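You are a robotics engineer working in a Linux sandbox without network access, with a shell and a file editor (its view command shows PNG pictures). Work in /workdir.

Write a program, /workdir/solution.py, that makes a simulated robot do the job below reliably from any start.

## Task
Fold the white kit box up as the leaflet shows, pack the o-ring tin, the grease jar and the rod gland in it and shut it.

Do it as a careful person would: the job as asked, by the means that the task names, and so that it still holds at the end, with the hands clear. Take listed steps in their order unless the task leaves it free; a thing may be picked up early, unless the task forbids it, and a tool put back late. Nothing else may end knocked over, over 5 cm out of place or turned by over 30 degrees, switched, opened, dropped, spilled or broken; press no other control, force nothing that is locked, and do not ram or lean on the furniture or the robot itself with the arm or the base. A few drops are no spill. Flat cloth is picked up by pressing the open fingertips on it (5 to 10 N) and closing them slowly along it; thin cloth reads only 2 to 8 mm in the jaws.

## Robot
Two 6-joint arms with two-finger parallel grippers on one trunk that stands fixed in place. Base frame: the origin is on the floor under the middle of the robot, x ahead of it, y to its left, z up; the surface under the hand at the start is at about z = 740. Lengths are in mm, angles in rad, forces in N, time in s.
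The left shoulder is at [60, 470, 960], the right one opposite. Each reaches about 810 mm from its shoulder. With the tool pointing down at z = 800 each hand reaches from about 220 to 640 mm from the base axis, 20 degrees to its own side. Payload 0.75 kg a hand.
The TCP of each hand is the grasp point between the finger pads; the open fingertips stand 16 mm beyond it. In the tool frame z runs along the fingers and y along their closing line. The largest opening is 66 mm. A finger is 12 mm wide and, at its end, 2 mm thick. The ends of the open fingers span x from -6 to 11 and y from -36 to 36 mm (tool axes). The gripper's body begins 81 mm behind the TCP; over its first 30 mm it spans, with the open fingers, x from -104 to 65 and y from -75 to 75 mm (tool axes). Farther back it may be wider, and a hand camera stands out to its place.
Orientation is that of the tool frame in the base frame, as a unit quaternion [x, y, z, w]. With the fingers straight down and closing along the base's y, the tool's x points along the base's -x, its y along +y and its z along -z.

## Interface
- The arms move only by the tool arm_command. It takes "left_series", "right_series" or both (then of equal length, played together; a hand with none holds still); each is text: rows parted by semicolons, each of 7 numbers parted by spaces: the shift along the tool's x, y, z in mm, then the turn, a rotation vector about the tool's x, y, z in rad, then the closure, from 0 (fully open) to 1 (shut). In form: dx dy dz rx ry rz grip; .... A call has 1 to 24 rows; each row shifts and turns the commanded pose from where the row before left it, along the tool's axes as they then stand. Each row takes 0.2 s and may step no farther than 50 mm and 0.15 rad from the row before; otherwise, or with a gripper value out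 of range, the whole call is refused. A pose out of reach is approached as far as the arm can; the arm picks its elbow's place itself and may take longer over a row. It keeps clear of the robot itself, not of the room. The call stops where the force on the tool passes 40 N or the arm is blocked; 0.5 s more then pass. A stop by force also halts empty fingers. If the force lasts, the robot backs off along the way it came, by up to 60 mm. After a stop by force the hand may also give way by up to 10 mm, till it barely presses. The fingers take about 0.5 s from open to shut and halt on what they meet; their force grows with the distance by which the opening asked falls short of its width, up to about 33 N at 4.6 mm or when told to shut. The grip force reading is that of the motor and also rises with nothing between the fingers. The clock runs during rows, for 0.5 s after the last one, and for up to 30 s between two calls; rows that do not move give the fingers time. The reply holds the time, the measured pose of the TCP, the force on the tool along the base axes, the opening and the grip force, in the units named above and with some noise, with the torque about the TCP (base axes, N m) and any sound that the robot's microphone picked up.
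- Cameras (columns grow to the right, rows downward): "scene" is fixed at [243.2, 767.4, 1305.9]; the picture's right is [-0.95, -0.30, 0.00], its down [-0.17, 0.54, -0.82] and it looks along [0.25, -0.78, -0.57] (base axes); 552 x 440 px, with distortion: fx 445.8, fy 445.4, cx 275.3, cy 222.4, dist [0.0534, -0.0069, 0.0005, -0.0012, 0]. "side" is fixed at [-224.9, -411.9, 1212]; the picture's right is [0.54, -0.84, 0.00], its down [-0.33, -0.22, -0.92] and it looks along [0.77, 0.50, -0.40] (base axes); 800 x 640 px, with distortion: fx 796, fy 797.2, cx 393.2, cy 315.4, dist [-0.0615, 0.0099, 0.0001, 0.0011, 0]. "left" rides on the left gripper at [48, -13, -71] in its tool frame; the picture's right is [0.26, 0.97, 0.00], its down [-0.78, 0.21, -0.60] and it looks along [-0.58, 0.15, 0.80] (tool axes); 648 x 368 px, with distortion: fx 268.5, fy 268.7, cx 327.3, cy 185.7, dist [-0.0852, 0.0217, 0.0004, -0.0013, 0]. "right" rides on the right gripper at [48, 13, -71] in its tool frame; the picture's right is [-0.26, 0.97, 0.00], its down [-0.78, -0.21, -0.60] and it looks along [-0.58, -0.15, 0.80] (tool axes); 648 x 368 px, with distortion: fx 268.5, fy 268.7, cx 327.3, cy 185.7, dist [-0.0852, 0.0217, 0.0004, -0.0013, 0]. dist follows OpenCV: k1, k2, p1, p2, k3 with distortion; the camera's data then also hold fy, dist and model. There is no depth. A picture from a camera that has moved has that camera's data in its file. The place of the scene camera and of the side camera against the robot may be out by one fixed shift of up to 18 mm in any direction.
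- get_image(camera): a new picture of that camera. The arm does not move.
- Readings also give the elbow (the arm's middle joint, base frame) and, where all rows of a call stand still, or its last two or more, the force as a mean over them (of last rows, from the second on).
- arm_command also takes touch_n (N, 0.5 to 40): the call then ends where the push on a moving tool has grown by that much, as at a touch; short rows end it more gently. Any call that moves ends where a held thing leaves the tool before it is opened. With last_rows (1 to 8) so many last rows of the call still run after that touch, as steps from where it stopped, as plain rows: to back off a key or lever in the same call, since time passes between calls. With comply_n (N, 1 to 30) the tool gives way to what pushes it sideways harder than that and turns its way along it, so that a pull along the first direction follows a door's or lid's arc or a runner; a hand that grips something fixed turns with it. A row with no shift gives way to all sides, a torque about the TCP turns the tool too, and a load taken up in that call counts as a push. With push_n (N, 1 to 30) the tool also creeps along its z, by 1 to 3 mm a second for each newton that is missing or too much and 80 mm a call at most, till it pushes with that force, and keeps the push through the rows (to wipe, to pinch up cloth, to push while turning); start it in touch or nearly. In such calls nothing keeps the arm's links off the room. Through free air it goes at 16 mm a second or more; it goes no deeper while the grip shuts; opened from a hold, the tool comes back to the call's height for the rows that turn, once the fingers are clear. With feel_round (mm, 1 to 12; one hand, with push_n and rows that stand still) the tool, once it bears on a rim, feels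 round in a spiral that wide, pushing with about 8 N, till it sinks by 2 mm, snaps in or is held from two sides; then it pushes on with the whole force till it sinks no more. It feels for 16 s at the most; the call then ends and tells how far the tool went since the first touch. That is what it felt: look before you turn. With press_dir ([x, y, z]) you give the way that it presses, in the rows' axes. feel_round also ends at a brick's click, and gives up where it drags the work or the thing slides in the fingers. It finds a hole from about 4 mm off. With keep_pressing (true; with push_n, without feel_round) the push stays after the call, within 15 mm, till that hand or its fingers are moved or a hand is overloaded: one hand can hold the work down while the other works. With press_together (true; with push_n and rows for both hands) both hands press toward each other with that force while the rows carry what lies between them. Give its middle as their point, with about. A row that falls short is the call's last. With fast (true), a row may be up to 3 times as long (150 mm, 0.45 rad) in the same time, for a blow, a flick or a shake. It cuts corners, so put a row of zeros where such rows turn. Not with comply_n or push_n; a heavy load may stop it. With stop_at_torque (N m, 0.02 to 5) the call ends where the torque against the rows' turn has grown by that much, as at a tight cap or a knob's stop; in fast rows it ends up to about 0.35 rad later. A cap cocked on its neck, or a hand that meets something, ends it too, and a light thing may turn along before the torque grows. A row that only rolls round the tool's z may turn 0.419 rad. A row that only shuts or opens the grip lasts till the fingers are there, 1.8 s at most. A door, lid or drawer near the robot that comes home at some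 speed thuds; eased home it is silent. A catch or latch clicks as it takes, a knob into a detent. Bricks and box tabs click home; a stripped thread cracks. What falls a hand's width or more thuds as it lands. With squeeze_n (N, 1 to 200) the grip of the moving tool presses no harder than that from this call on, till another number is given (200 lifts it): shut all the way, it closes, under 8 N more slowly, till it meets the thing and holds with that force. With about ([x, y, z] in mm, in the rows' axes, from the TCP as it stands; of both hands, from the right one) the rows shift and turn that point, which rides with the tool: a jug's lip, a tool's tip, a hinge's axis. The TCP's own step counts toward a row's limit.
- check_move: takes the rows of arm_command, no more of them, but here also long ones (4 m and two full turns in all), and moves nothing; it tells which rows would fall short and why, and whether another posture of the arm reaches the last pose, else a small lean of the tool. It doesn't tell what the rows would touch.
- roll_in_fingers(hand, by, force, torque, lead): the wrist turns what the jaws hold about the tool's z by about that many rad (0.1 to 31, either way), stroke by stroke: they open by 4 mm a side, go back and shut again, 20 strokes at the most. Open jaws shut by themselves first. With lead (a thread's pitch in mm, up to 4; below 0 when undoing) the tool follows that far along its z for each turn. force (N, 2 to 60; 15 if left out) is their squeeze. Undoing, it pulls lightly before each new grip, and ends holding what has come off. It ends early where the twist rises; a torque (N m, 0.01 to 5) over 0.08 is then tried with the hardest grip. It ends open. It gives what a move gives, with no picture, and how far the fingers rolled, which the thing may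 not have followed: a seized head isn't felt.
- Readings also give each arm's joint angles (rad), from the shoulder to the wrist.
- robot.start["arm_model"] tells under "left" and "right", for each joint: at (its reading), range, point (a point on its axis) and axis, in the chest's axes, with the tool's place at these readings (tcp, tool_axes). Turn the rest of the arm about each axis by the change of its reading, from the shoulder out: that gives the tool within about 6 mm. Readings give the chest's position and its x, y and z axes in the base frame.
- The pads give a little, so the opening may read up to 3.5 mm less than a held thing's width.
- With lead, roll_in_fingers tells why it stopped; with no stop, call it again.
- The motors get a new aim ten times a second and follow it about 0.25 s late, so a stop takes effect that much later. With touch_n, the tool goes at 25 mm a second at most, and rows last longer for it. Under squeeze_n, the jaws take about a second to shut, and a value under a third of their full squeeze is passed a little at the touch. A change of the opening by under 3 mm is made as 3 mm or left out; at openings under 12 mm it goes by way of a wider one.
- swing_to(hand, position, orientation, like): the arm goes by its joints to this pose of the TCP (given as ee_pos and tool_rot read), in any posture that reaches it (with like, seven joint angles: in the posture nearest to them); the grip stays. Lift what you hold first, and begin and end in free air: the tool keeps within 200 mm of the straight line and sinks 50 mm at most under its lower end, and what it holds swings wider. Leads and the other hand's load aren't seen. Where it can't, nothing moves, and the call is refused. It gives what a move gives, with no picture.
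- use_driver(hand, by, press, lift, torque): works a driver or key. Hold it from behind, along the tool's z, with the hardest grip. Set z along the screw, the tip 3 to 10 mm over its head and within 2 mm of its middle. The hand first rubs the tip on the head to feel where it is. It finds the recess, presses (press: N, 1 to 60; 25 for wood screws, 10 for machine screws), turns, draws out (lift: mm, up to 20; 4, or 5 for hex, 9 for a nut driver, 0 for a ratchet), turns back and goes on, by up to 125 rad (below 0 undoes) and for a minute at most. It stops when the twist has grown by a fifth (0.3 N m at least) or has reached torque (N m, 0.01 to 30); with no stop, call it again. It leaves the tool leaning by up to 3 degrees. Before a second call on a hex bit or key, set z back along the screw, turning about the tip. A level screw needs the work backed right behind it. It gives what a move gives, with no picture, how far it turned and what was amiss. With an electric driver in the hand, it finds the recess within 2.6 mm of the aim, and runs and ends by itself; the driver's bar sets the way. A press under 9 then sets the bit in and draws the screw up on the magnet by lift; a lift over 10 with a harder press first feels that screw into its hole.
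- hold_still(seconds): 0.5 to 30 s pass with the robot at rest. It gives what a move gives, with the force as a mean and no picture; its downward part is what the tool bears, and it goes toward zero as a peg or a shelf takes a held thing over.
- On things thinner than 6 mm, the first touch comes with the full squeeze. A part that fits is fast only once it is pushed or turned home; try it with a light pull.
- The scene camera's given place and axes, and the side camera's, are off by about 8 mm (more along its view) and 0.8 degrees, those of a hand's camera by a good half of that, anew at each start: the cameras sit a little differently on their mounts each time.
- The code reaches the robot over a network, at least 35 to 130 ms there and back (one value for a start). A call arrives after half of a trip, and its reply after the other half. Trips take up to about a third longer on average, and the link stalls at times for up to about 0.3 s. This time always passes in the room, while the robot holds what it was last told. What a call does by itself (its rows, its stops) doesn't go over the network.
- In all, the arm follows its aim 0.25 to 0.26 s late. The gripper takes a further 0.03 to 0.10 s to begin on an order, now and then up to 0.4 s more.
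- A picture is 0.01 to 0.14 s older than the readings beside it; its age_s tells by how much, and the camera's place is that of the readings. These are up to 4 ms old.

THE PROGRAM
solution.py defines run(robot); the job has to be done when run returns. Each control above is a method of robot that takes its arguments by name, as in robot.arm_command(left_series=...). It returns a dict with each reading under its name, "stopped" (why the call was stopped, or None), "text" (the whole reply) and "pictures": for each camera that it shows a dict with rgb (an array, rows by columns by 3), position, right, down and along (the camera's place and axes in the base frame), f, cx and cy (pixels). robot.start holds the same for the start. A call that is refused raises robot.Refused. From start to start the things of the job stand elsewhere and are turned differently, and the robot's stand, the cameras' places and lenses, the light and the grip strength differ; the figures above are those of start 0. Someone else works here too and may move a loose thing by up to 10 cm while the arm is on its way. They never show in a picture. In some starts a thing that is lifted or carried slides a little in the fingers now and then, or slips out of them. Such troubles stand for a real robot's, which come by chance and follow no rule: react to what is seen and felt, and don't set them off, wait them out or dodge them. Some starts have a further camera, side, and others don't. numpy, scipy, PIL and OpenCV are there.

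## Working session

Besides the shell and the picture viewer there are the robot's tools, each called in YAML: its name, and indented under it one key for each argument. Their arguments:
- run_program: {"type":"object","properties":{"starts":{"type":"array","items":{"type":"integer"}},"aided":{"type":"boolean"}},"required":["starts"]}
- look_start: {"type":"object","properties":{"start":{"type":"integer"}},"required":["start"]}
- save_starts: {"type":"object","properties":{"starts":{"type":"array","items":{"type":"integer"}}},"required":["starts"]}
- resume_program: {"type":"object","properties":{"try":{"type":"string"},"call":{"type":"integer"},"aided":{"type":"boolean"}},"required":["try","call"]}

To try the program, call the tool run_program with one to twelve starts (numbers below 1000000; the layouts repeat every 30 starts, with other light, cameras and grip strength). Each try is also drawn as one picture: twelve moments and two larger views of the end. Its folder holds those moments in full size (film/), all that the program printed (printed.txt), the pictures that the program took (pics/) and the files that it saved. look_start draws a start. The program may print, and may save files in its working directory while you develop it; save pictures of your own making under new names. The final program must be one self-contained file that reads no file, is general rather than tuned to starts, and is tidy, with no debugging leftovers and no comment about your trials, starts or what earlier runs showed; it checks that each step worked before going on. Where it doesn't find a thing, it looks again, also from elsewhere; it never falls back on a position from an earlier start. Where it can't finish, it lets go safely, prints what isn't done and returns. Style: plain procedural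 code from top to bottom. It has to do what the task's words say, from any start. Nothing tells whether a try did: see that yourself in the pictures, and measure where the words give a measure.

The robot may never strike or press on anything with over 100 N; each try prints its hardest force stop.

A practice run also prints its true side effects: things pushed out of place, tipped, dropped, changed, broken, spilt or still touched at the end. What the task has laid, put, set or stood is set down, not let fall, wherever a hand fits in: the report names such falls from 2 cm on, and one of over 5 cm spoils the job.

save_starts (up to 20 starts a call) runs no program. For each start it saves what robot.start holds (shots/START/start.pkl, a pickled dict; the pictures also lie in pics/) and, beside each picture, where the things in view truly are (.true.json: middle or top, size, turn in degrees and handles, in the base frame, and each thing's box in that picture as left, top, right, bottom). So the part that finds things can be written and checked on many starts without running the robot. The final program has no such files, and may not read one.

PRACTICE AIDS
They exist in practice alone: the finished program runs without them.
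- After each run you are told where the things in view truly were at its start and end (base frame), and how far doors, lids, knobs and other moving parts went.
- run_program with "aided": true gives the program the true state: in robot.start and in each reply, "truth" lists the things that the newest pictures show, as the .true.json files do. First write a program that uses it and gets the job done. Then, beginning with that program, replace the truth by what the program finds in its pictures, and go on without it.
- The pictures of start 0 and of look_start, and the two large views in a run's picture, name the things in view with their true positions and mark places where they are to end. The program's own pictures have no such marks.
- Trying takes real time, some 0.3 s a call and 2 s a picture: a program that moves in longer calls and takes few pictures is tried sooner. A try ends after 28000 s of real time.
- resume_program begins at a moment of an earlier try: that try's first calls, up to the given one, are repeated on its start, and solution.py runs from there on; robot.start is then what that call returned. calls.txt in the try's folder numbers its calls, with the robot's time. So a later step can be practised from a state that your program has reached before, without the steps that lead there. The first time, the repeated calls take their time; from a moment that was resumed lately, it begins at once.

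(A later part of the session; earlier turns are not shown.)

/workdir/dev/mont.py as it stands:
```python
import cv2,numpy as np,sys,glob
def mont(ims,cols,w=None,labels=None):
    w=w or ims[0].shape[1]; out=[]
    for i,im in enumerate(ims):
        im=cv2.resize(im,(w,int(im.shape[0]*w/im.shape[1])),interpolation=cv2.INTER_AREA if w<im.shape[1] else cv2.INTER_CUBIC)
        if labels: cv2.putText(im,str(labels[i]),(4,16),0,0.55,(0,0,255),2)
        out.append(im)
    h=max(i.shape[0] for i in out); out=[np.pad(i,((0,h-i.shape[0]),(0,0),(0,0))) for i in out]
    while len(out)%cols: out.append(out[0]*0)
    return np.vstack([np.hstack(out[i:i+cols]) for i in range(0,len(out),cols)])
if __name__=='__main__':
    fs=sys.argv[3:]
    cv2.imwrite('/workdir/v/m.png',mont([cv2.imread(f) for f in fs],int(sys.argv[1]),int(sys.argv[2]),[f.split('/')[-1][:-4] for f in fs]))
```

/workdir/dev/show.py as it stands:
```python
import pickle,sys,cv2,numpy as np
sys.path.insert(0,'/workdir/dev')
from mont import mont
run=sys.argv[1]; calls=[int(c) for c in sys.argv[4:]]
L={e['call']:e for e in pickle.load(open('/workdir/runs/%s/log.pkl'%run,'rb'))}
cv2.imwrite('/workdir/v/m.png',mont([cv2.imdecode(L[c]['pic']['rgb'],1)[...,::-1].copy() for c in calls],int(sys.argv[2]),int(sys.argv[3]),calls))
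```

run_program:
  starts: [78,108,138,63,64,82,84,69]
  aided: true

```text
start 78: the program ran to its end; ended at 1466 s after 753 calls; force stops 1, the hardest at 40 N; side effects: none; picture: runs/092_start78/film.png
truly, at the start (base frame, mm): white kit box middle [295.0, 168.0, 741.0], turned 42.0 degrees; o-ring tin middle [534.0, 3.0, 751.0], turned 76.0 degrees; white kit box inside top [294.0, 169.0, 743.0], turned 42.0 degrees; grease jar middle [551.0, -161.0, 752.0], turned -159.0 degrees; rod gland middle [391.0, -51.0, 751.0], turned 113.0 degrees; white kit box left front ear middle [281.0, 2.0, 741.0], turned to -0.0 degrees (shut 90.0, open 0.0); white kit box right side middle [386.0, 251.0, 741.0], turned to 0.0 degrees (shut 90.0, open 0.0); white kit box right front ear middle [462.0, 168.0, 741.0], turned to -0.0 degrees (shut 90.0, open 0.0); white kit box front wall middle [372.0, 85.0, 741.0], turned to -0.0 degrees (shut 90.0, open 0.0); white kit box inner wall middle [412.0, 41.0, 741.0], turned to -0.0 degrees (shut 90.0, open 0.0); white kit box wall top middle [392.0, 62.0, 741.0], turned to -0.0 degrees (shut 90.0, open 0.0); white kit box right back ear middle [310.0, 334.0, 741.0], turned to 0.0 degrees (shut 90.0, open 0.0); white kit box back wall middle [219.0, 252.0, 741.0], turned to -0.0 degrees (shut 90.0, open 0.0); white kit box left side middle [205.0, 85.0, 741.0], turned to 0.0 degrees (shut 90.0, open 0.0); white kit box left back ear middle [129.0, 168.0, 741.0], turned to 0.0 degrees (shut 90.0, open 0.0); white kit box lid middle [146.0, 332.0, 741.0], turned to 0.0 degrees (shut 90.0, open 0.0)
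truly, at the end (base frame, mm): white kit box middle [356.0, -14.0, 741.0], turned -14.0 degrees; o-ring tin middle [308.0, -11.0, 754.0], turned 25.0 degrees; white kit box inside top [356.0, -12.0, 743.0], turned -14.0 degrees; grease jar middle [365.0, -2.0, 755.0], turned 150.0 degrees; rod gland middle [408.0, -35.0, 754.0], turned 48.0 degrees; white kit box wall top middle [335.0, -95.0, 795.0], turned to 85.0 degrees (shut 90.0, open 0.0); white kit box front wall middle [334.0, -98.0, 768.0], turned to 89.5 degrees (shut 90.0, open 0.0); white kit box lid flap middle [337.0, -86.0, 772.0], turned to 87.2 degrees (shut 90.0, open 0.0); white kit box inner wall middle [336.0, -91.0, 769.0], turned to 94.2 degrees (shut 90.0, open 0.0); white kit box left front ear middle [270.0, -78.0, 768.0], turned to 89.6 degrees (shut 90.0, open 0.0); white kit box right front ear middle [400.0, -111.0, 768.0], turned to 89.6 degrees (shut 90.0, open 0.0); white kit box lid middle [357.0, -7.0, 794.0], turned to 92.6 degrees (shut 90.0, open 0.0); white kit box left lid wing middle [267.0, 13.0, 774.0], turned to 89.4 degrees (shut 90.0, open 0.0); white kit box left side middle [262.0, 10.0, 768.0], turned to 89.6 degrees (shut 90.0, open 0.0); white kit box right lid wing middle [446.0, -33.0, 774.0], turned to 88.8 degrees (shut 90.0, open 0.0); white kit box right side middle [449.0, -37.0, 768.0], turned to 89.6 degrees (shut 90.0, open 0.0)
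truly, parts that move: white kit box left front ear turns from 90 (shut) to 0 (open) degrees: -0 at the start, -72.5 to 156.7 on the way, 89.6 at the end; white kit box right side turns from 90 (shut) to 0 (open) degrees: 0 at the start, 0 to 150.7 on the way, 89.6 at the end; white kit box right front ear turns from 90 (shut) to 0 (open) degrees: -0 at the start, -42.5 to 156.3 on the way, 89.6 at the end; white kit box front wall turns from 90 (shut) to 0 (open) degrees: -0 at the start, -0.4 to 90.5 on the way, 89.5 at the end; white kit box inner wall turns from 90 (shut) to 0 (open) degrees: -0 at the start, -0 to 109.2 on the way, 94.2 at the end; white kit box wall top turns from 90 (shut) to 0 (open) degrees: -0 at the start, -0.1 to 97.9 on the way, 85 at the end; white kit box right back ear turns from 90 (shut) to 0 (open) degrees: 0 at the start, -42.4 to 157 on the way, 89.6 at the end; white kit box back wall turns from 90 (shut) to 0 (open) degrees: -0 at the start, -3.8 to 90.5 on the way, 87.6 at the end
making room for the blank: the jaws missed the grease jar; trying again
rolling the front wall: stopped in row 2 (right hand): the force on the tool passed its limit at 40 N (the readings are from after the stop); the commanded pose is now the measured one; trying again
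The box is folded, packed and shut.

start 108: the program ran to its end; ended at 341 s after 217 calls; force stops 0; side effects: none; picture: runs/092_start108/film.png
truly, at the start (base frame, mm): white kit box middle [295.0, 168.0, 741.0], turned 42.0 degrees; o-ring tin middle [534.0, 3.0, 751.0], turned 76.0 degrees; white kit box inside top [294.0, 169.0, 743.0], turned 42.0 degrees; grease jar middle [551.0, -161.0, 752.0], turned -159.0 degrees; rod gland middle [391.0, -51.0, 751.0], turned 113.0 degrees; white kit box right side middle [386.0, 251.0, 741.0], turned to 0.0 degrees (shut 90.0, open 0.0); white kit box front wall middle [372.0, 85.0, 741.0], turned to -0.0 degrees (shut 90.0, open 0.0); white kit box right front ear middle [462.0, 168.0, 741.0], turned to -0.0 degrees (shut 90.0, open 0.0); white kit box wall top middle [392.0, 62.0, 741.0], turned to -0.0 degrees (shut 90.0, open 0.0); white kit box left front ear middle [281.0, 2.0, 741.0], turned to -0.0 degrees (shut 90.0, open 0.0); white kit box inner wall middle [412.0, 41.0, 741.0], turned to -0.0 degrees (shut 90.0, open 0.0); white kit box back wall middle [219.0, 252.0, 741.0], turned to -0.0 degrees (shut 90.0, open 0.0); white kit box right back ear middle [310.0, 334.0, 741.0], turned to 0.0 degrees (shut 90.0, open 0.0); white kit box left side middle [205.0, 85.0, 741.0], turned to 0.0 degrees (shut 90.0, open 0.0); white kit box left back ear middle [129.0, 168.0, 741.0], turned to 0.0 degrees (shut 90.0, open 0.0); white kit box lid middle [146.0, 332.0, 741.0], turned to 0.0 degrees (shut 90.0, open 0.0)
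truly, at the end (base frame, mm): white kit box middle [295.0, 168.0, 741.0], turned 42.0 degrees; o-ring tin middle [534.0, 3.0, 751.0], turned 76.0 degrees; white kit box inside top [294.0, 169.0, 743.0], turned 42.0 degrees; grease jar middle [578.0, -235.0, 752.0], turned -167.0 degrees; rod gland middle [629.0, -155.0, 751.0], turned 50.0 degrees; white kit box right back ear middle [310.0, 334.0, 741.0], turned to 0.0 degrees (shut 90.0, open 0.0); white kit box right side middle [386.0, 251.0, 741.0], turned to 0.0 degrees (shut 90.0, open 0.0); white kit box left front ear middle [281.0, 2.0, 741.0], turned to -0.0 degrees (shut 90.0, open 0.0); white kit box back wall middle [219.0, 252.0, 741.0], turned to -0.0 degrees (shut 90.0, open 0.0); white kit box right lid wing middle [227.0, 410.0, 741.0], turned to 0.0 degrees (shut 90.0, open 0.0); white kit box lid middle [146.0, 332.0, 741.0], turned to 0.0 degrees (shut 90.0, open 0.0); white kit box right front ear middle [462.0, 168.0, 741.0], turned to -0.0 degrees (shut 90.0, open 0.0); leaflet middle [592.0, 477.0, 873.0], turned -42.0 degrees; white kit box inner wall middle [412.0, 41.0, 741.0], turned to -0.0 degrees (shut 90.0, open 0.0); white kit box wall top middle [392.0, 62.0, 741.0], turned to -0.0 degrees (shut 90.0, open 0.0); white kit box left side middle [205.0, 85.0, 741.0], turned to 0.0 degrees (shut 90.0, open 0.0)
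truly, parts that move: white kit box right side turns from 90 (shut) to 0 (open) degrees: 0 at the start, 0 to 0 on the way, 0 at the end; white kit box front wall turns from 90 (shut) to 0 (open) degrees: -0 at the start, -0 to -0 on the way, -0 at the end; white kit box right front ear turns from 90 (shut) to 0 (open) degrees: -0 at the start, -0 to -0 on the way, -0 at the end; white kit box wall top turns from 90 (shut) to 0 (open) degrees: -0 at the start, -0 to -0 on the way, -0 at the end; white kit box left front ear turns from 90 (shut) to 0 (open) degrees: -0 at the start, -0 to -0 on the way, -0 at the end; white kit box inner wall turns from 90 (shut) to 0 (open) degrees: -0 at the start, -0 to -0 on the way, -0 at the end; white kit box back wall turns from 90 (shut) to 0 (open) degrees: -0 at the start, -0 to -0 on the way, -0 at the end; white kit box right back ear turns from 90 (shut) to 0 (open) degrees: 0 at the start, 0 to 0 on the way, 0 at the end
making room for the blank: the o-ring tin is not where it should be; trying again
making room for the blank: the o-ring tin is not where it should be; trying again
making room for the blank: the o-ring tin is not where it should be; trying again
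making room for the blank: the o-ring tin is not where it should be; trying again
making room for the blank: the o-ring tin is not where it should be; trying again
making room for the blank: the o-ring tin is not where it should be; trying again
Not done: making room for the blank, and the steps after it.

start 138: the program ran to its end; ended at 1437 s after 772 calls; force stops 0; side effects: none; picture: runs/092_start138/film.png
truly, at the start (base frame, mm): white kit box middle [296.0, 168.0, 741.0], turned 42.0 degrees; o-ring tin middle [534.0, 3.0, 751.0], turned 75.0 degrees; white kit box inside top [294.0, 169.0, 743.0], turned 42.0 degrees; grease jar middle [551.0, -161.0, 752.0], turned -159.0 degrees; rod gland middle [391.0, -51.0, 751.0], turned 113.0 degrees; white kit box left front ear middle [281.0, 2.0, 741.0], turned to -0.0 degrees (shut 90.0, open 0.0); white kit box right side middle [386.0, 251.0, 741.0], turned to 0.0 degrees (shut 90.0, open 0.0); white kit box inner wall middle [412.0, 41.0, 741.0], turned to -0.0 degrees (shut 90.0, open 0.0); white kit box right front ear middle [462.0, 168.0, 741.0], turned to -0.0 degrees (shut 90.0, open 0.0); white kit box front wall middle [372.0, 84.0, 741.0], turned to -0.0 degrees (shut 90.0, open 0.0); white kit box wall top middle [392.0, 62.0, 741.0], turned to -0.0 degrees (shut 90.0, open 0.0); white kit box right back ear middle [310.0, 334.0, 741.0], turned to 0.0 degrees (shut 90.0, open 0.0); white kit box back wall middle [219.0, 252.0, 741.0], turned to -0.0 degrees (shut 90.0, open 0.0); white kit box left side middle [205.0, 85.0, 741.0], turned to 0.0 degrees (shut 90.0, open 0.0); white kit box left back ear middle [129.0, 168.0, 741.0], turned to 0.0 degrees (shut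 90.0, open 0.0); white kit box right lid wing middle [227.0, 410.0, 741.0], turned to 0.0 degrees (shut 90.0, open 0.0)
truly, at the end (base frame, mm): white kit box middle [357.0, -12.0, 741.0], turned -15.0 degrees; o-ring tin middle [308.0, -8.0, 754.0], turned 29.0 degrees; grease jar middle [364.0, -2.0, 755.0], turned 155.0 degrees; rod gland middle [406.0, -34.0, 754.0], turned 7.0 degrees; white kit box wall top middle [336.0, -93.0, 795.0], turned to 85.3 degrees (shut 90.0, open 0.0); white kit box front wall middle [335.0, -96.0, 768.0], turned to 89.5 degrees (shut 90.0, open 0.0); white kit box lid flap middle [338.0, -85.0, 773.0], turned to 87.6 degrees (shut 90.0, open 0.0); white kit box inner wall middle [337.0, -89.0, 769.0], turned to 93.9 degrees (shut 90.0, open 0.0); white kit box left front ear middle [271.0, -75.0, 768.0], turned to 89.6 degrees (shut 90.0, open 0.0); white kit box right front ear middle [401.0, -110.0, 768.0], turned to 89.6 degrees (shut 90.0, open 0.0); white kit box lid middle [359.0, -5.0, 795.0], turned to 92.0 degrees (shut 90.0, open 0.0); white kit box left lid wing middle [269.0, 15.0, 774.0], turned to 88.5 degrees (shut 90.0, open 0.0); white kit box left side middle [264.0, 13.0, 768.0], turned to 89.8 degrees (shut 90.0, open 0.0); white kit box right lid wing middle [448.0, -33.0, 774.0], turned to 88.1 degrees (shut 90.0, open 0.0); white kit box right side middle [451.0, -37.0, 768.0], turned to 89.8 degrees (shut 90.0, open 0.0); white kit box left back ear middle [314.0, 86.0, 768.0], turned to 89.5 degrees (shut 90.0, open 0.0)
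truly, parts that move: white kit box left front ear turns from 90 (shut) to 0 (open) degrees: -0 at the start, -71 to 156.6 on the way, 89.6 at the end; white kit box right side turns from 90 (shut) to 0 (open) degrees: 0 at the start, 0 to 158.9 on the way, 89.8 at the end; white kit box inner wall turns from 90 (shut) to 0 (open) degrees: -0 at the start, -0 to 109.6 on the way, 93.9 at the end; white kit box right front ear turns from 90 (shut) to 0 (open) degrees: -0 at the start, -71.1 to 156.3 on the way, 89.6 at the end; white kit box front wall turns from 90 (shut) to 0 (open) degrees: -0 at the start, -0.4 to 90.5 on the way, 89.5 at the end; white kit box wall top turns from 90 (shut) to 0 (open) degrees: -0 at the start, -0.1 to 97.7 on the way, 85.3 at the end; white kit box right back ear turns from 90 (shut) to 0 (open) degrees: 0 at the start, -68.7 to 156.4 on the way, 89.5 at the end; white kit box back wall turns from 90 (shut) to 0 (open) degrees: -0 at the start, -3.9 to 90.5 on the way, 87.6 at the end
turning in the left back ear: the box has been moved; trying again
packing the o-ring tin: the jaws missed the o-ring tin; trying again
The box is folded, packed and shut.

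start 63: the program ran to its end; ended at 1144 s after 584 calls; force stops 0; side effects: none; picture: runs/092_start63/film.png
truly, at the start (base frame, mm): white kit box middle [405.0, 93.0, 741.0], turned 8.0 degrees; o-ring tin middle [538.0, -180.0, 751.0], turned -177.0 degrees; white kit box inside top [405.0, 94.0, 743.0], turned 8.0 degrees; grease jar middle [359.0, -160.0, 752.0], turned 95.0 degrees; rod gland middle [637.0, -136.0, 751.0], turned 161.0 degrees; white kit box inner wall middle [431.0, -78.0, 741.0], turned to -0.0 degrees (shut 90.0, open 0.0); white kit box left side middle [284.0, 74.0, 741.0], turned to 0.0 degrees (shut 90.0, open 0.0); white kit box wall top middle [426.0, -49.0, 741.0], turned to -0.0 degrees (shut 90.0, open 0.0); white kit box left front ear middle [300.0, -37.0, 741.0], turned to -0.0 degrees (shut 90.0, open 0.0); white kit box left back ear middle [267.0, 186.0, 741.0], turned to 0.0 degrees (shut 90.0, open 0.0); white kit box front wall middle [422.0, -19.0, 741.0], turned to -0.0 degrees (shut 90.0, open 0.0); white kit box back wall middle [389.0, 205.0, 741.0], turned to -0.0 degrees (shut 90.0, open 0.0); white kit box right front ear middle [544.0, -1.0, 741.0], turned to -0.0 degrees (shut 90.0, open 0.0); white kit box left lid wing middle [261.0, 298.0, 741.0], turned to 0.0 degrees (shut 90.0, open 0.0); white kit box right side middle [527.0, 111.0, 741.0], turned to 0.0 degrees (shut 90.0, open 0.0); white kit box lid middle [373.0, 311.0, 741.0], turned to 0.0 degrees (shut 90.0, open 0.0)
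truly, at the end (base frame, mm): white kit box middle [363.0, -10.0, 741.0], turned -15.0 degrees; o-ring tin middle [312.0, -9.0, 754.0], turned 144.0 degrees; white kit box inside top [364.0, -9.0, 743.0], turned -15.0 degrees; grease jar middle [371.0, 0.0, 755.0], turned 34.0 degrees; rod gland middle [411.0, -34.0, 754.0], turned 156.0 degrees; white kit box wall top middle [341.0, -91.0, 795.0], turned to 85.2 degrees (shut 90.0, open 0.0); white kit box front wall middle [340.0, -94.0, 768.0], turned to 89.5 degrees (shut 90.0, open 0.0); white kit box inner wall middle [342.0, -87.0, 769.0], turned to 94.0 degrees (shut 90.0, open 0.0); white kit box lid flap middle [343.0, -83.0, 772.0], turned to 87.1 degrees (shut 90.0, open 0.0); white kit box left front ear middle [277.0, -73.0, 768.0], turned to 89.6 degrees (shut 90.0, open 0.0); white kit box right front ear middle [406.0, -108.0, 768.0], turned to 89.6 degrees (shut 90.0, open 0.0); white kit box lid middle [365.0, -3.0, 794.0], turned to 92.7 degrees (shut 90.0, open 0.0); white kit box left lid wing middle [275.0, 18.0, 773.0], turned to 89.1 degrees (shut 90.0, open 0.0); white kit box left side middle [270.0, 15.0, 768.0], turned to 90.2 degrees (shut 90.0, open 0.0); white kit box right lid wing middle [454.0, -31.0, 773.0], turned to 88.1 degrees (shut 90.0, open 0.0); white kit box right side middle [456.0, -36.0, 768.0], turned to 90.1 degrees (shut 90.0, open 0.0)
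truly, parts that move: white kit box inner wall turns from 90 (shut) to 0 (open) degrees: -0 at the start, -0 to 109.5 on the way, 94 at the end; white kit box left side turns from 90 (shut) to 0 (open) degrees: 0 at the start, 0 to 158.2 on the way, 90.2 at the end; white kit box wall top turns from 90 (shut) to 0 (open) degrees: -0 at the start, -0.2 to 98.2 on the way, 85.2 at the end; white kit box left front ear turns from 90 (shut) to 0 (open) degrees: -0 at the start, -69 to 156.4 on the way, 89.6 at the end; white kit box left back ear turns from 90 (shut) to 0 (open) degrees: 0 at the start, -68.9 to 156.9 on the way, 89.5 at the end; white kit box front wall turns from 90 (shut) to 0 (open) degrees: -0 at the start, -0.1 to 90.5 on the way, 89.5 at the end; white kit box back wall turns from 90 (shut) to 0 (open) degrees: -0 at the start, -2.7 to 90.5 on the way, 87.6 at the end; white kit box right front ear turns from 90 (shut) to 0 (open) degrees: -0 at the start, -67.9 to 156.2 on the way, 89.6 at the end
making room for the blank: the jaws missed the o-ring tin; trying again
The box is folded, packed and shut.

start 64: the program ran to its end; ended at 1207 s after 587 calls; force stops 0; side effects: none; picture: runs/092_start64/film.png
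truly, at the start (base frame, mm): white kit box middle [440.0, 98.0, 741.0], turned -15.0 degrees; o-ring tin middle [427.0, -229.0, 751.0], turned -127.0 degrees; white kit box inside top [441.0, 100.0, 743.0], turned -15.0 degrees; grease jar middle [596.0, -105.0, 752.0], turned -47.0 degrees; rod gland middle [567.0, -279.0, 751.0], turned 111.0 degrees; white kit box left front ear middle [293.0, 20.0, 741.0], turned to -0.0 degrees (shut 90.0, open 0.0); white kit box left side middle [321.0, 129.0, 741.0], turned to 0.0 degrees (shut 90.0, open 0.0); white kit box front wall middle [412.0, -12.0, 741.0], turned to -0.0 degrees (shut 90.0, open 0.0); white kit box wall top middle [404.0, -41.0, 741.0], turned to -0.0 degrees (shut 90.0, open 0.0); white kit box inner wall middle [397.0, -69.0, 741.0], turned to -0.0 degrees (shut 90.0, open 0.0); white kit box left back ear middle [349.0, 238.0, 741.0], turned to 0.0 degrees (shut 90.0, open 0.0); white kit box back wall middle [469.0, 208.0, 741.0], turned to -0.0 degrees (shut 90.0, open 0.0); white kit box right front ear middle [531.0, -42.0, 741.0], turned to -0.0 degrees (shut 90.0, open 0.0); white kit box right side middle [559.0, 67.0, 741.0], turned to 0.0 degrees (shut 90.0, open 0.0); white kit box left lid wing middle [387.0, 344.0, 741.0], turned to 0.0 degrees (shut 90.0, open 0.0); white kit box right back ear middle [587.0, 176.0, 741.0], turned to 0.0 degrees (shut 90.0, open 0.0)
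truly, at the end (base frame, mm): white kit box middle [364.0, -12.0, 741.0], turned -15.0 degrees; o-ring tin middle [316.0, -10.0, 754.0], turned -174.0 degrees; white kit box inside top [365.0, -10.0, 743.0], turned -15.0 degrees; grease jar middle [370.0, 0.0, 755.0], turned -96.0 degrees; rod gland middle [414.0, -36.0, 754.0], turned 76.0 degrees; white kit box wall top middle [342.0, -93.0, 795.0], turned to 85.0 degrees (shut 90.0, open 0.0); white kit box front wall middle [342.0, -96.0, 768.0], turned to 89.5 degrees (shut 90.0, open 0.0); white kit box lid flap middle [345.0, -85.0, 774.0], turned to 87.7 degrees (shut 90.0, open 0.0); white kit box inner wall middle [343.0, -89.0, 769.0], turned to 94.2 degrees (shut 90.0, open 0.0); white kit box left front ear middle [278.0, -75.0, 768.0], turned to 89.6 degrees (shut 90.0, open 0.0); white kit box right front ear middle [407.0, -110.0, 768.0], turned to 89.6 degrees (shut 90.0, open 0.0); white kit box lid middle [366.0, -5.0, 795.0], turned to 92.0 degrees (shut 90.0, open 0.0); white kit box left lid wing middle [276.0, 15.0, 775.0], turned to 90.1 degrees (shut 90.0, open 0.0); white kit box left side middle [271.0, 13.0, 768.0], turned to 90.0 degrees (shut 90.0, open 0.0); white kit box right lid wing middle [454.0, -33.0, 775.0], turned to 88.7 degrees (shut 90.0, open 0.0); white kit box right side middle [457.0, -37.0, 768.0], turned to 90.0 degrees (shut 90.0, open 0.0)
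truly, parts that move: white kit box left front ear turns from 90 (shut) to 0 (open) degrees: -0 at the start, -70.9 to 156.3 on the way, 89.6 at the end; white kit box left side turns from 90 (shut) to 0 (open) degrees: 0 at the start, 0 to 158.8 on the way, 90 at the end; white kit box front wall turns from 90 (shut) to 0 (open) degrees: -0 at the start, -0.1 to 90.5 on the way, 89.5 at the end; white kit box wall top turns from 90 (shut) to 0 (open) degrees: -0 at the start, -0.2 to 98.1 on the way, 85 at the end; white kit box inner wall turns from 90 (shut) to 0 (open) degrees: -0 at the start, -0 to 110 on the way, 94.2 at the end; white kit box left back ear turns from 90 (shut) to 0 (open) degrees: 0 at the start, -70.9 to 157.1 on the way, 89.5 at the end; white kit box back wall turns from 90 (shut) to 0 (open) degrees: -0 at the start, -2.6 to 90.5 on the way, 87.6 at the end; white kit box right front ear turns from 90 (shut) to 0 (open) degrees: -0 at the start, -70 to 156.4 on the way, 89.6 at the end
The box is folded, packed and shut.

start 82: the program ran to its end; ended at 1200 s after 612 calls; force stops 0; side effects: none; picture: runs/092_start82/film.png
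truly, at the start (base frame, mm): white kit box middle [351.0, 107.0, 741.0], turned -10.0 degrees; o-ring tin middle [263.0, -196.0, 751.0], turned -162.0 degrees; white kit box inside top [351.0, 109.0, 743.0], turned -10.0 degrees; grease jar middle [451.0, -121.0, 752.0], turned 54.0 degrees; rod gland middle [594.0, -119.0, 751.0], turned 106.0 degrees; white kit box inner wall middle [319.0, -63.0, 741.0], turned to -0.0 degrees (shut 90.0, open 0.0); white kit box left side middle [230.0, 129.0, 741.0], turned to 0.0 degrees (shut 90.0, open 0.0); white kit box front wall middle [330.0, -4.0, 741.0], turned to -0.0 degrees (shut 90.0, open 0.0); white kit box wall top middle [325.0, -34.0, 741.0], turned to -0.0 degrees (shut 90.0, open 0.0); white kit box back wall middle [371.0, 218.0, 741.0], turned to -0.0 degrees (shut 90.0, open 0.0); white kit box right side middle [472.0, 85.0, 741.0], turned to 0.0 degrees (shut 90.0, open 0.0); white kit box left front ear middle [209.0, 19.0, 741.0], turned to -0.0 degrees (shut 90.0, open 0.0); white kit box left back ear middle [250.0, 240.0, 741.0], turned to 0.0 degrees (shut 90.0, open 0.0); white kit box right front ear middle [451.0, -26.0, 741.0], turned to -0.0 degrees (shut 90.0, open 0.0); white kit box right back ear middle [492.0, 195.0, 741.0], turned to 0.0 degrees (shut 90.0, open 0.0); white kit box lid middle [391.0, 325.0, 741.0], turned to 0.0 degrees (shut 90.0, open 0.0)
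truly, at the end (base frame, mm): white kit box middle [361.0, -18.0, 741.0], turned -15.0 degrees; o-ring tin middle [313.0, -14.0, 754.0], turned 112.0 degrees; white kit box inside top [362.0, -17.0, 743.0], turned -15.0 degrees; grease jar middle [367.0, -7.0, 755.0], turned -2.0 degrees; rod gland middle [408.0, -42.0, 754.0], turned 58.0 degrees; white kit box wall top middle [339.0, -99.0, 795.0], turned to 86.4 degrees (shut 90.0, open 0.0); white kit box front wall middle [338.0, -102.0, 768.0], turned to 89.5 degrees (shut 90.0, open 0.0); white kit box lid flap middle [341.0, -91.0, 773.0], turned to 87.4 degrees (shut 90.0, open 0.0); white kit box inner wall middle [340.0, -95.0, 769.0], turned to 92.8 degrees (shut 90.0, open 0.0); white kit box left front ear middle [274.0, -81.0, 768.0], turned to 89.6 degrees (shut 90.0, open 0.0); white kit box right front ear middle [404.0, -117.0, 768.0], turned to 89.6 degrees (shut 90.0, open 0.0); white kit box lid middle [363.0, -11.0, 795.0], turned to 92.3 degrees (shut 90.0, open 0.0); white kit box left lid wing middle [273.0, 10.0, 774.0], turned to 89.5 degrees (shut 90.0, open 0.0); white kit box left side middle [268.0, 7.0, 768.0], turned to 89.8 degrees (shut 90.0, open 0.0); white kit box right lid wing middle [452.0, -39.0, 774.0], turned to 88.1 degrees (shut 90.0, open 0.0); white kit box right side middle [454.0, -44.0, 768.0], turned to 89.8 degrees (shut 90.0, open 0.0)
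truly, parts that move: white kit box inner wall turns from 90 (shut) to 0 (open) degrees: -0 at the start, -0 to 109.1 on the way, 92.8 at the end; white kit box left side turns from 90 (shut) to 0 (open) degrees: 0 at the start, 0 to 159 on the way, 89.8 at the end; white kit box front wall turns from 90 (shut) to 0 (open) degrees: -0 at the start, -0.1 to 90.5 on the way, 89.5 at the end; white kit box wall top turns from 90 (shut) to 0 (open) degrees: -0 at the start, -0.1 to 98.2 on the way, 86.4 at the end; white kit box back wall turns from 90 (shut) to 0 (open) degrees: -0 at the start, -3.2 to 90.5 on the way, 87.6 at the end; white kit box right side turns from 90 (shut) to 0 (open) degrees: 0 at the start, 0 to 158.3 on the way, 89.8 at the end; white kit box left front ear turns from 90 (shut) to 0 (open) degrees: -0 at the start, -71.6 to 156.6 on the way, 89.6 at the end; white kit box left back ear turns from 90 (shut) to 0 (open) degrees: 0 at the start, -71.6 to 157 on the way, 89.5 at the end
The box is folded, packed and shut.

start 84: the program ran to its end; ended at 1258 s after 630 calls; force stops 0; side effects: none; picture: runs/092_start84/film.png
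truly, at the start (base frame, mm): white kit box middle [445.0, 60.0, 741.0], turned -14.0 degrees; o-ring tin middle [352.0, -178.0, 751.0], turned 108.0 degrees; white kit box inside top [445.0, 61.0, 743.0], turned -14.0 degrees; grease jar middle [617.0, -69.0, 752.0], turned -118.0 degrees; rod gland middle [543.0, -188.0, 751.0], turned 108.0 degrees; white kit box left side middle [326.0, 90.0, 741.0], turned to 0.0 degrees (shut 90.0, open 0.0); white kit box left front ear middle [298.0, -20.0, 741.0], turned to -0.0 degrees (shut 90.0, open 0.0); white kit box left back ear middle [353.0, 199.0, 741.0], turned to 0.0 degrees (shut 90.0, open 0.0); white kit box front wall middle [418.0, -50.0, 741.0], turned to -0.0 degrees (shut 90.0, open 0.0); white kit box back wall middle [473.0, 170.0, 741.0], turned to -0.0 degrees (shut 90.0, open 0.0); white kit box wall top middle [410.0, -79.0, 741.0], turned to -0.0 degrees (shut 90.0, open 0.0); white kit box inner wall middle [403.0, -108.0, 741.0], turned to -0.0 degrees (shut 90.0, open 0.0); white kit box left lid wing middle [390.0, 305.0, 741.0], turned to 0.0 degrees (shut 90.0, open 0.0); white kit box right side middle [565.0, 30.0, 741.0], turned to 0.0 degrees (shut 90.0, open 0.0); white kit box lid middle [499.0, 274.0, 741.0], turned to 0.0 degrees (shut 90.0, open 0.0); white kit box right front ear middle [537.0, -79.0, 741.0], turned to -0.0 degrees (shut 90.0, open 0.0)
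truly, at the end (base frame, mm): white kit box middle [366.0, -10.0, 741.0], turned -15.0 degrees; o-ring tin middle [316.0, -6.0, 754.0], turned 49.0 degrees; white kit box inside top [366.0, -9.0, 743.0], turned -15.0 degrees; grease jar middle [372.0, 0.0, 755.0], turned -128.0 degrees; rod gland middle [414.0, -33.0, 754.0], turned 62.0 degrees; white kit box wall top middle [344.0, -91.0, 795.0], turned to 85.8 degrees (shut 90.0, open 0.0); white kit box front wall middle [343.0, -94.0, 768.0], turned to 89.5 degrees (shut 90.0, open 0.0); white kit box lid flap middle [346.0, -83.0, 773.0], turned to 87.6 degrees (shut 90.0, open 0.0); white kit box inner wall middle [345.0, -87.0, 769.0], turned to 93.4 degrees (shut 90.0, open 0.0); white kit box left front ear middle [279.0, -73.0, 768.0], turned to 89.6 degrees (shut 90.0, open 0.0); white kit box right front ear middle [409.0, -108.0, 768.0], turned to 89.6 degrees (shut 90.0, open 0.0); white kit box lid middle [367.0, -3.0, 795.0], turned to 92.0 degrees (shut 90.0, open 0.0); white kit box left lid wing middle [278.0, 17.0, 774.0], turned to 89.5 degrees (shut 90.0, open 0.0); white kit box left side middle [272.0, 15.0, 768.0], turned to 89.9 degrees (shut 90.0, open 0.0); white kit box right lid wing middle [456.0, -31.0, 774.0], turned to 88.1 degrees (shut 90.0, open 0.0); white kit box right side middle [459.0, -36.0, 768.0], turned to 89.8 degrees (shut 90.0, open 0.0)
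truly, parts that move: white kit box left side turns from 90 (shut) to 0 (open) degrees: 0 at the start, 0 to 158.6 on the way, 89.9 at the end; white kit box left front ear turns from 90 (shut) to 0 (open) degrees: -0 at the start, -70 to 156.6 on the way, 89.6 at the end; white kit box left back ear turns from 90 (shut) to 0 (open) degrees: 0 at the start, -70 to 157.1 on the way, 89.5 at the end; white kit box front wall turns from 90 (shut) to 0 (open) degrees: -0 at the start, -0.1 to 90.5 on the way, 89.5 at the end; white kit box back wall turns from 90 (shut) to 0 (open) degrees: -0 at the start, -2.7 to 90.5 on the way, 87.6 at the end; white kit box wall top turns from 90 (shut) to 0 (open) degrees: -0 at the start, -0.2 to 98.1 on the way, 85.8 at the end; white kit box inner wall turns from 90 (shut) to 0 (open) degrees: -0 at the start, -0 to 110 on the way, 93.4 at the end; white kit box left lid wing turns from 90 (shut) to 0 (open) degrees: 0 at the start, 0 to 153.2 on the way, 89.5 at the end
making room for the blank: the jaws missed the rod gland; trying again
The box is folded, packed and shut.

start 69: the program ran to its end; ended at 1150 s after 574 calls; force stops 0; side effects: none; picture: runs/092_start69/film.png
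truly, at the start (base frame, mm): white kit box middle [426.0, 88.0, 741.0], turned 15.0 degrees; o-ring tin middle [428.0, -270.0, 751.0], turned 169.0 degrees; white kit box inside top [426.0, 89.0, 743.0], turned 15.0 degrees; grease jar middle [597.0, -193.0, 752.0], turned -136.0 degrees; rod gland middle [559.0, -109.0, 751.0], turned -141.0 degrees; white kit box left side middle [307.0, 56.0, 741.0], turned to 0.0 degrees (shut 90.0, open 0.0); white kit box left back ear middle [278.0, 165.0, 741.0], turned to 0.0 degrees (shut 90.0, open 0.0); white kit box left front ear middle [337.0, -53.0, 741.0], turned to -0.0 degrees (shut 90.0, open 0.0); white kit box back wall middle [397.0, 197.0, 741.0], turned to -0.0 degrees (shut 90.0, open 0.0); white kit box front wall middle [456.0, -22.0, 741.0], turned to -0.0 degrees (shut 90.0, open 0.0); white kit box wall top middle [463.0, -50.0, 741.0], turned to -0.0 degrees (shut 90.0, open 0.0); white kit box inner wall middle [471.0, -79.0, 741.0], turned to -0.0 degrees (shut 90.0, open 0.0); white kit box right side middle [545.0, 120.0, 741.0], turned to 0.0 degrees (shut 90.0, open 0.0); white kit box left lid wing middle [259.0, 276.0, 741.0], turned to 0.0 degrees (shut 90.0, open 0.0); white kit box lid middle [369.0, 302.0, 741.0], turned to 0.0 degrees (shut 90.0, open 0.0); white kit box right back ear middle [516.0, 228.0, 741.0], turned to 0.0 degrees (shut 90.0, open 0.0)
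truly, at the end (base frame, mm): white kit box middle [366.0, -9.0, 741.0], turned -16.0 degrees; o-ring tin middle [315.0, -5.0, 754.0], turned 124.0 degrees; white kit box inside top [366.0, -8.0, 743.0], turned -16.0 degrees; grease jar middle [371.0, 3.0, 755.0], turned -176.0 degrees; rod gland middle [413.0, -33.0, 754.0], turned 166.0 degrees; white kit box wall top middle [343.0, -90.0, 795.0], turned to 85.9 degrees (shut 90.0, open 0.0); white kit box front wall middle [342.0, -93.0, 768.0], turned to 89.5 degrees (shut 90.0, open 0.0); white kit box lid flap middle [345.0, -82.0, 772.0], turned to 87.1 degrees (shut 90.0, open 0.0); white kit box inner wall middle [344.0, -86.0, 769.0], turned to 93.3 degrees (shut 90.0, open 0.0); white kit box left front ear middle [278.0, -72.0, 768.0], turned to 89.6 degrees (shut 90.0, open 0.0); white kit box right front ear middle [408.0, -108.0, 768.0], turned to 89.6 degrees (shut 90.0, open 0.0); white kit box lid middle [368.0, -3.0, 794.0], turned to 92.6 degrees (shut 90.0, open 0.0); white kit box left lid wing middle [278.0, 19.0, 773.0], turned to 89.1 degrees (shut 90.0, open 0.0); white kit box left side middle [273.0, 17.0, 768.0], turned to 89.8 degrees (shut 90.0, open 0.0); white kit box right lid wing middle [456.0, -31.0, 773.0], turned to 88.1 degrees (shut 90.0, open 0.0); white kit box right side middle [459.0, -36.0, 768.0], turned to 89.9 degrees (shut 90.0, open 0.0)
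truly, parts that move: white kit box left side turns from 90 (shut) to 0 (open) degrees: 0 at the start, 0 to 159 on the way, 89.8 at the end; white kit box left back ear turns from 90 (shut) to 0 (open) degrees: 0 at the start, -71.3 to 156.7 on the way, 89.5 at the end; white kit box left front ear turns from 90 (shut) to 0 (open) degrees: -0 at the start, -71.4 to 156.7 on the way, 89.6 at the end; white kit box back wall turns from 90 (shut) to 0 (open) degrees: -0 at the start, -1.5 to 90.5 on the way, 87.6 at the end; white kit box front wall turns from 90 (shut) to 0 (open) degrees: -0 at the start, -0.1 to 90.5 on the way, 89.5 at the end; white kit box wall top turns from 90 (shut) to 0 (open) degrees: -0 at the start, -0.1 to 98 on the way, 85.9 at the end; white kit box inner wall turns from 90 (shut) to 0 (open) degrees: -0 at the start, -0.1 to 104.9 on the way, 93.3 at the end; white kit box right side turns from 90 (shut) to 0 (open) degrees: 0 at the start, 0 to 158.7 on the way, 89.9 at the end
The box is folded, packed and shut.
```

```bash
cd /workdir; grep -E "\* (items|print)" runs/092_start108/log.txt | cut -c1-150 | head -24; echo; grep -B12 -A5 -E "print (rolling|turning)" runs/092_start78/log.txt runs/092_start138/log.txt -h | cut -c1-190
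```

```text
#30 * items o0.92(538,-3)e4,-6 g0.93(557,-165)e6,-4 r0.86(397,-53)e6,-2
#32 * items g0.93(556,-166)e5,-5
#42 * items g0.94(582,-241)e4,-6
#49 * items o0.92(538,-4)e4,-7 g0.94(583,-238)e5,-3 r0.86(397,-53)e6,-2
#60 * items o0.91(538,-3)e4,-6 g0.94(582,-239)e4,-4 r0.87(397,-55)e6,-4
#62 * items r0.91(396,-53)e5,-2
#72 * items r0.71(631,-162)e2,-7
#79 * items o0.93(538,-4)e4,-7 g0.94(582,-239)e4,-4 r0.83(633,-160)e4,-5
#90 * items o0.91(538,-4)e4,-7 g0.94(582,-241)e4,-6 r0.84(634,-160)e5,-5
#92 * items o0.50(541,-2)e7,-5
#92 * print making room for the blank: the o-ring tin is not where it should be; trying again
#102 * items o0.91(538,-4)e4,-7 g0.93(583,-239)e5,-4 r0.84(634,-160)e5,-5
#113 * items o0.91(538,-4)e4,-7 g0.95(582,-240)e4,-5 r0.83(633,-160)e4,-5
#115 * items o0.46(542,-1)e8,-4
#115 * print making room for the blank: the o-ring tin is not where it should be; trying again
#125 * items o0.93(538,-3)e4,-6 g0.93(583,-239)e5,-4 r0.82(634,-159)e5,-4
#136 * items o0.91(539,-4)e5,-7 g0.94(582,-239)e4,-4 r0.82(633,-160)e4,-5
#138 * items o0.52(542,-1)e8,-4
#138 * print making room for the blank: the o-ring tin is not where it should be; trying again
#148 * items o0.92(538,-3)e4,-6 g0.93(583,-239)e5,-4 r0.83(634,-159)e5,-4
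#159 * items o0.92(538,-3)e4,-6 g0.95(583,-240)e5,-5 r0.84(634,-160)e5,-5
#161 * items o0.45(542,-1)e8,-4
#161 * print making room for the blank: the o-ring tin is not where it should be; trying again
#171 * items o0.92(538,-4)e4,-7 g0.94(582,-239)e4,-4 r0.81(633,-159)e4,-4

#531     catch_tabs/seat_tabs/travel r t=1025 at [ -1.6 -77.6 102.7] err [-1.6  0.8 -0.1] F [-11.0, -15.7, 0.2] op 0.0 d 540
#532     catch_tabs/seat_tabs r t=1026 at [ -1.1 -78.   74.3] err [-1.1  0.4  1.6] F [-0.7, 0.3, 14.7] op 0.0 d 537
#533     catch_tabs/seat_tabs r t=1027 at [ -1.  -77.9  74.3] err [-1.   0.5  1.6] F [-0.3, 0.7, 19.1] op 0.0 d 537
#533 * pressed 9 0
#534     catch_tabs/seat_tabs r t=1028 at [ -1.  -77.9  74.2] err [-1.   0.5  1.5] F [5.7, 10.3, 24.5] op 0.0 d 537
#534 * pressed 13 0
#535     catch_tabs/seat_tabs r t=1029 at [ -0.9 -78.1  74.2] err [-0.9  0.3  1.5] F [1.5, 2.7, 26.3] op 0.0 d 537
#535 * pressed 16 0
#536     catch_tabs/seat_tabs r t=1030 at [ -0.9 -78.   74.3] err [-0.9  0.4  1.5] F [2.1, 2.9, 29.9] op 0.0 d 537
#536 * pressed 19 0
#537 >> ['stopped in row 2 (right hand): the force on the tool passed its limit at 40 N (the readings are from after the stop); the commanded pose is now the measured one']
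#537     catch_tabs/seat_tabs r t=1032 at [ -1.1 -77.9  74.5] err [0. 0. 0.] F [3.6, 6.0, 0.4] op 0.0 d 535
#537 * print rolling the front wall: stopped in row 2 (right hand): the force on the tool passed its limit at 40 N (the readings are from after the stop); the commanded pose is now the measu
#538     fold_tray/let_go r t=1032 at [ -1.1 -77.9  74.5] err [0. 0. 0.] F [3.1, 7.0, 1.0] op 0.0 d 535
#539     let_go/move r t=1034 at [ -0.8 -79.1 126. ] err [ 0.2 -0.7 -3.5] F [0.4, -0.5, -6.7] op 0.0 d 543
#540     let_go/withdraw/move r t=1035 at [ -1.  -79.6 140.8] err [ 0.1 -1.2 -3.7] F [-0.6, -1.4, -8.0] op 0.0 d 546
#541     let_go/withdraw/travel r t=1038 at [ -82.5 -257.1  262.8] err [-0.2  0.1 -2.2] F [7.3, 11.6, 3.4] op 66.0 d 394
#543 * look 367 48 -0.5 q0.93 off -0.5 6 -1 fw=88 wt=101(70) iw=86(108)
--
#323     hold_down/come_down/move r t=592 at [   1.2 -113.1   29.2] err [-0.5 -0.3  0.4] F [2.4, 3.6, 5.0] op 0.0 d 467
#324     blank_lies_at/slide_blank/hold_down r t=594 at [  -1.4 -116.    12.7] err [-3.1 -3.2 -6.1] F [0.8, 1.3, 8.8] op 0.0 d 467
#325     blank_lies_at/slide_blank/move r t=595 at [   0.2 -114.4   36.9] err [-1.5 -1.6 -1.9] F [-1.3, -3.1, -7.9] op 0.0 d 467
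#326     hold_down/come_down/travel r t=596 at [   0.7 -168.8  119.8] err [-1.2 -0.9 -0.2] F [9.5, 12.8, -4.7] op 0.0 d 437
#328     hold_down/come_down/move r t=598 at [   1.6 -168.6   29.3] err [-0.3 -0.7  0.6] F [2.5, 3.8, 4.9] op 0.0 d 425
#329     blank_lies_at/slide_blank/hold_down r t=600 at [  -1.9 -172.4   10.3] err [-3.8 -4.4 -8.5] F [1.8, 2.9, 5.5] op 0.0 d 425
#330     blank_lies_at/slide_blank/move r t=601 at [   0.5 -169.9   38.2] err [-1.4 -2.  -0.6] F [-0.5, -0.6, -9.0] op 0.0 d 426
#331     hold_down/come_down/travel r t=602 at [ -51.7 -112.   121.2] err [1.8 0.6 1.2] F [1.3, 1.9, -6.6] op 0.0 d 446
#333     hold_down/come_down/move r t=604 at [ -53.8 -113.1   29.4] err [-0.3 -0.5  0.6] F [2.3, 3.1, 5.3] op 0.0 d 435
#334     blank_lies_at/slide_blank/hold_down r t=606 at [ -57.7 -118.2    9.3] err [-4.2 -5.6 -9.4] F [2.3, 2.8, 5.0] op 0.0 d 435
#335     blank_lies_at/slide_blank/move r t=607 at [ -55.2 -114.6   38.3] err [-1.7 -1.9 -0.4] F [-0.5, -1.8, -8.2] op 0.0 d 435
#336     hold_down/come_down/travel r t=609 at [  2.4 -56.6 119.2] err [ 1.   1.3 -0.8] F [-9.7, -16.0, -0.4] op 0.0 d 517
#337 * print turning in the left back ear: the box has been moved; trying again
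#338     fold_tray/let_go r t=610 at [  2.9 -56.  118.5] err [ 0.5  0.6 -0.7] F [-10.8, -15.5, 0.3] op 0.0 d 519
#339     let_go/move r t=611 at [  3.2 -57.4 174. ] err [ 1.2 -0.1 -0.2] F [-1.5, -1.0, -8.0] op 0.0 d 532
#340     let_go/withdraw/move r t=612 at [  2.7 -57.8 188.4] err [ 0.7 -0.5 -0.8] F [-0.4, -1.4, -7.3] op 0.0 d 536
#341     let_go/withdraw/travel r t=615 at [ -63.1 -224.2  264.7] err [-2.2 -0.1 -0.3] F [7.2, 11.0, 3.2] op 65.7 d 394
#343 * look 329 4 1.5 q0.88 off -0.5 5 1 
```

```bash
cd /workdir; python3 dev/show.py 092_start108 2 640 92 72; grep -E "\* (look|tabs|print)" runs/092_start138/log.txt | cut -c1-150 | sed -n 1,40p;  grep -E "\* (look|tabs|print)" runs/092_start78/log.txt | cut -c1-150 | sed -n 22,60p
```

```text
#107 * look 305 168 42.0 q0.81 off -0.0 6 -6 
#122 * look 423 52 8.2 q0.94 off 0.2 8 -1 
#136 * look 431 38 0.9 q0.93 off -0.1 7 -1 
#195 * look 439 45 1.0 q0.92 off 0.0 6 -0 ls=16
#213 * look 437 48 1.4 q0.97 off -0.6 7 -1 ls=91 lbe=-36 lfe=-36
#227 * look 371 24 -0.1 q0.92 off -0.1 7 0 
#254 * look 352 27 0.1 q0.92 off 0.1 6 -0 rs=17
#268 * look 342 19 -0.3 q0.92 off -0.3 5 -0 
#284 * look 339 15 1.2 q0.92 off 0.2 6 -0 rs=90 rbe=-34(0) rfe=-35
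#302 * look 339 14 0.9 q0.91 off -0.1 6 1 rbe=90(-35)
#320 * look 338 15 1.2 q0.92 off 0.2 5 0 rfe=89
#337 * print turning in the left back ear: the box has been moved; trying again
#343 * look 329 4 1.5 q0.88 off -0.5 5 1 
#367 * look 365 21 1.5 q0.92 off -0.5 6 0 lbe=-27
#386 * look 363 19 1.3 q0.90 off -0.7 6 0 lbe=91
#405 * look 362 21 1.5 q0.89 off -0.5 6 0 lfe=89
#418 * look 364 19 0.2 q0.88 off 0.2 6 1 fw=12
#433 * look 362 22 0.2 q0.82 off 0.2 6 -0 fw=46
#450 * look 359 25 0.1 q0.86 off 0.1 5 0 fw=42 wt=48 iw=1
#457 * tabs up 56.1 0.4 0 [  2.9 -62.4  55.4]
#458 * tabs over 37.8 1.1 0 [  0.7 -71.8  20.4]
#459 * tabs low 32.5 0.7 0 [ -0.5 -70.3   4.4]
#461 * tabs stuck 25.7 20.0 0 [  1.  -70.4   4.3]
#464 * tabs stuck 25.7 20.8 0 [  1.5 -70.7   4.1]
#467 * tabs stuck 25.1 19.6 0 [  2.4 -71.3   4.2]
#470 * tabs stuck 22.0 21.8 0 [  2.9 -71.1   4.3]
#473 * tabs stuck 18.6 21.7 0 [  3.1 -71.5   4.5]
#476 * tabs stuck 15.5 22.4 0 [  3.7 -71.4   4.4]
#478 * tabs pinched 20.1 0.1 0 [  3.1 -70.7   4.1]
#491 * look 363 40 0.1 q0.88 off 0.1 6 -1 fw=52 wt=37(56) iw=78(59)
#498 * tabs up 56.4 0.7 0 [  1.8 -64.4  55.2]
#499 * tabs over 38.1 0.2 0 [ -0.9 -74.2  15.5]
#500 * tabs low 34.7 0.1 0 [ -0.9 -72.2   4.3]
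#502 * tabs pinched 8.4 21.5 0 [ -0.1 -71.1   4.5]
#507 * tabs drawn 3 8.7 9.4 0 [  0.7 -83.3   4.3]
#508 * tabs drawn 6 8.7 9.4 0 [  0.7 -83.3   4.3]
#509 * tabs drawn 9 8.7 9.3 0 [  0.7 -83.2   4.2]
#510 * tabs drawn 12 8.7 9.0 0 [  0.7 -83.3   4.2]
#524 * look 365 53 0.5 q0.92 off 0.5 8 0 fw=87 wt=102(89) iw=85(90)
#535 * look 354 55 -14.7 q0.90 off 0.3 6 1 
#455 * look 370 27 0.3 q0.91 off -0.7 6 -1 lfe=88
#468 * look 371 26 -0.6 q0.88 off -0.6 6 -1 fw=17
#483 * look 370 30 -0.3 q0.84 off -0.3 7 -1 fw=45
#500 * look 367 33 -0.6 q0.89 off -0.6 7 -1 fw=41 wt=24(48) iw=31(1)
#507 * tabs up 56.0 0.0 0 [  0.8 -63.   55. ]
#508 * tabs over 36.5 1.2 0 [ -1.8 -71.1  18.6]
#509 * tabs low 33.8 0.9 0 [ -3.1 -69.7   4.3]
#511 * tabs stuck 22.0 23.7 0 [ -0.9 -69.8   4.4]
#514 * tabs stuck 13.8 25.9 0 [ -0.4 -71.2   4.5]
#517 * tabs pinched 8.2 26.0 0 [ -0.3 -69.9   4.3]
#522 * tabs drawn 3 8.8 8.1 0 [ -0.4 -83.1   4.2]
#523 * tabs drawn 6 8.8 8.4 0 [ -0.3 -83.1   4.2]
#524 * tabs drawn 9 8.8 8.1 0 [ -0.3 -83.1   4.2]
#525 * tabs drawn 12 8.8 8.5 0 [ -0.4 -83.1   4.1]
#537 * print rolling the front wall: stopped in row 2 (right hand): the force on the tool passed its limit at 40 N (the readings are from after the st
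#543 * look 367 48 -0.5 q0.93 off -0.5 6 -1 fw=88 wt=101(70) iw=86(108)
#549 * tabs pinched 8.2 26.1 0 [ -0.2 -80.5  10. ]
#552 * tabs drawn 3 8.8 8.1 0 [  0.2 -83.6   9.8]
#553 * tabs drawn 6 9.0 9.6 2 [  0.3 -83.6   7.7]
#567 * look 368 45 -0.4 q0.94 off -0.4 7 -1 fw=88 wt=101(89) iw=86(90) lfe=83(90)
#578 * look 355 55 -14.7 q0.93 off -0.7 7 0 
#591 * look 356 55 -14.3 q0.89 off -0.3 6 -0 bw=33 l=-1
#634 * look 357 53 -14.1 q0.85 off -0.1 6 -0 lf=72 rlw=90 llw=90
#645 * look 363 -12 -14.8 q0.86 off -0.8 6 -0 
#664 * look 363 -12 -14.7 q0.84 off -0.7 7 0 
#683 * look 363 -12 -14.6 q0.85 off -0.6 6 0 
#702 * look 362 -13 -14.7 q0.85 off -0.7 6 1 
#723 * look 362 -13 -14.7 q0.85 off -0.7 5 0 
#753 * look 361 -15 -14.5 q0.94 off -0.5 5 -0 bw=88(31) l=92 lf=92(87) rlw=57(89) llw=92
#753 * print The box is folded, packed and shut.
```

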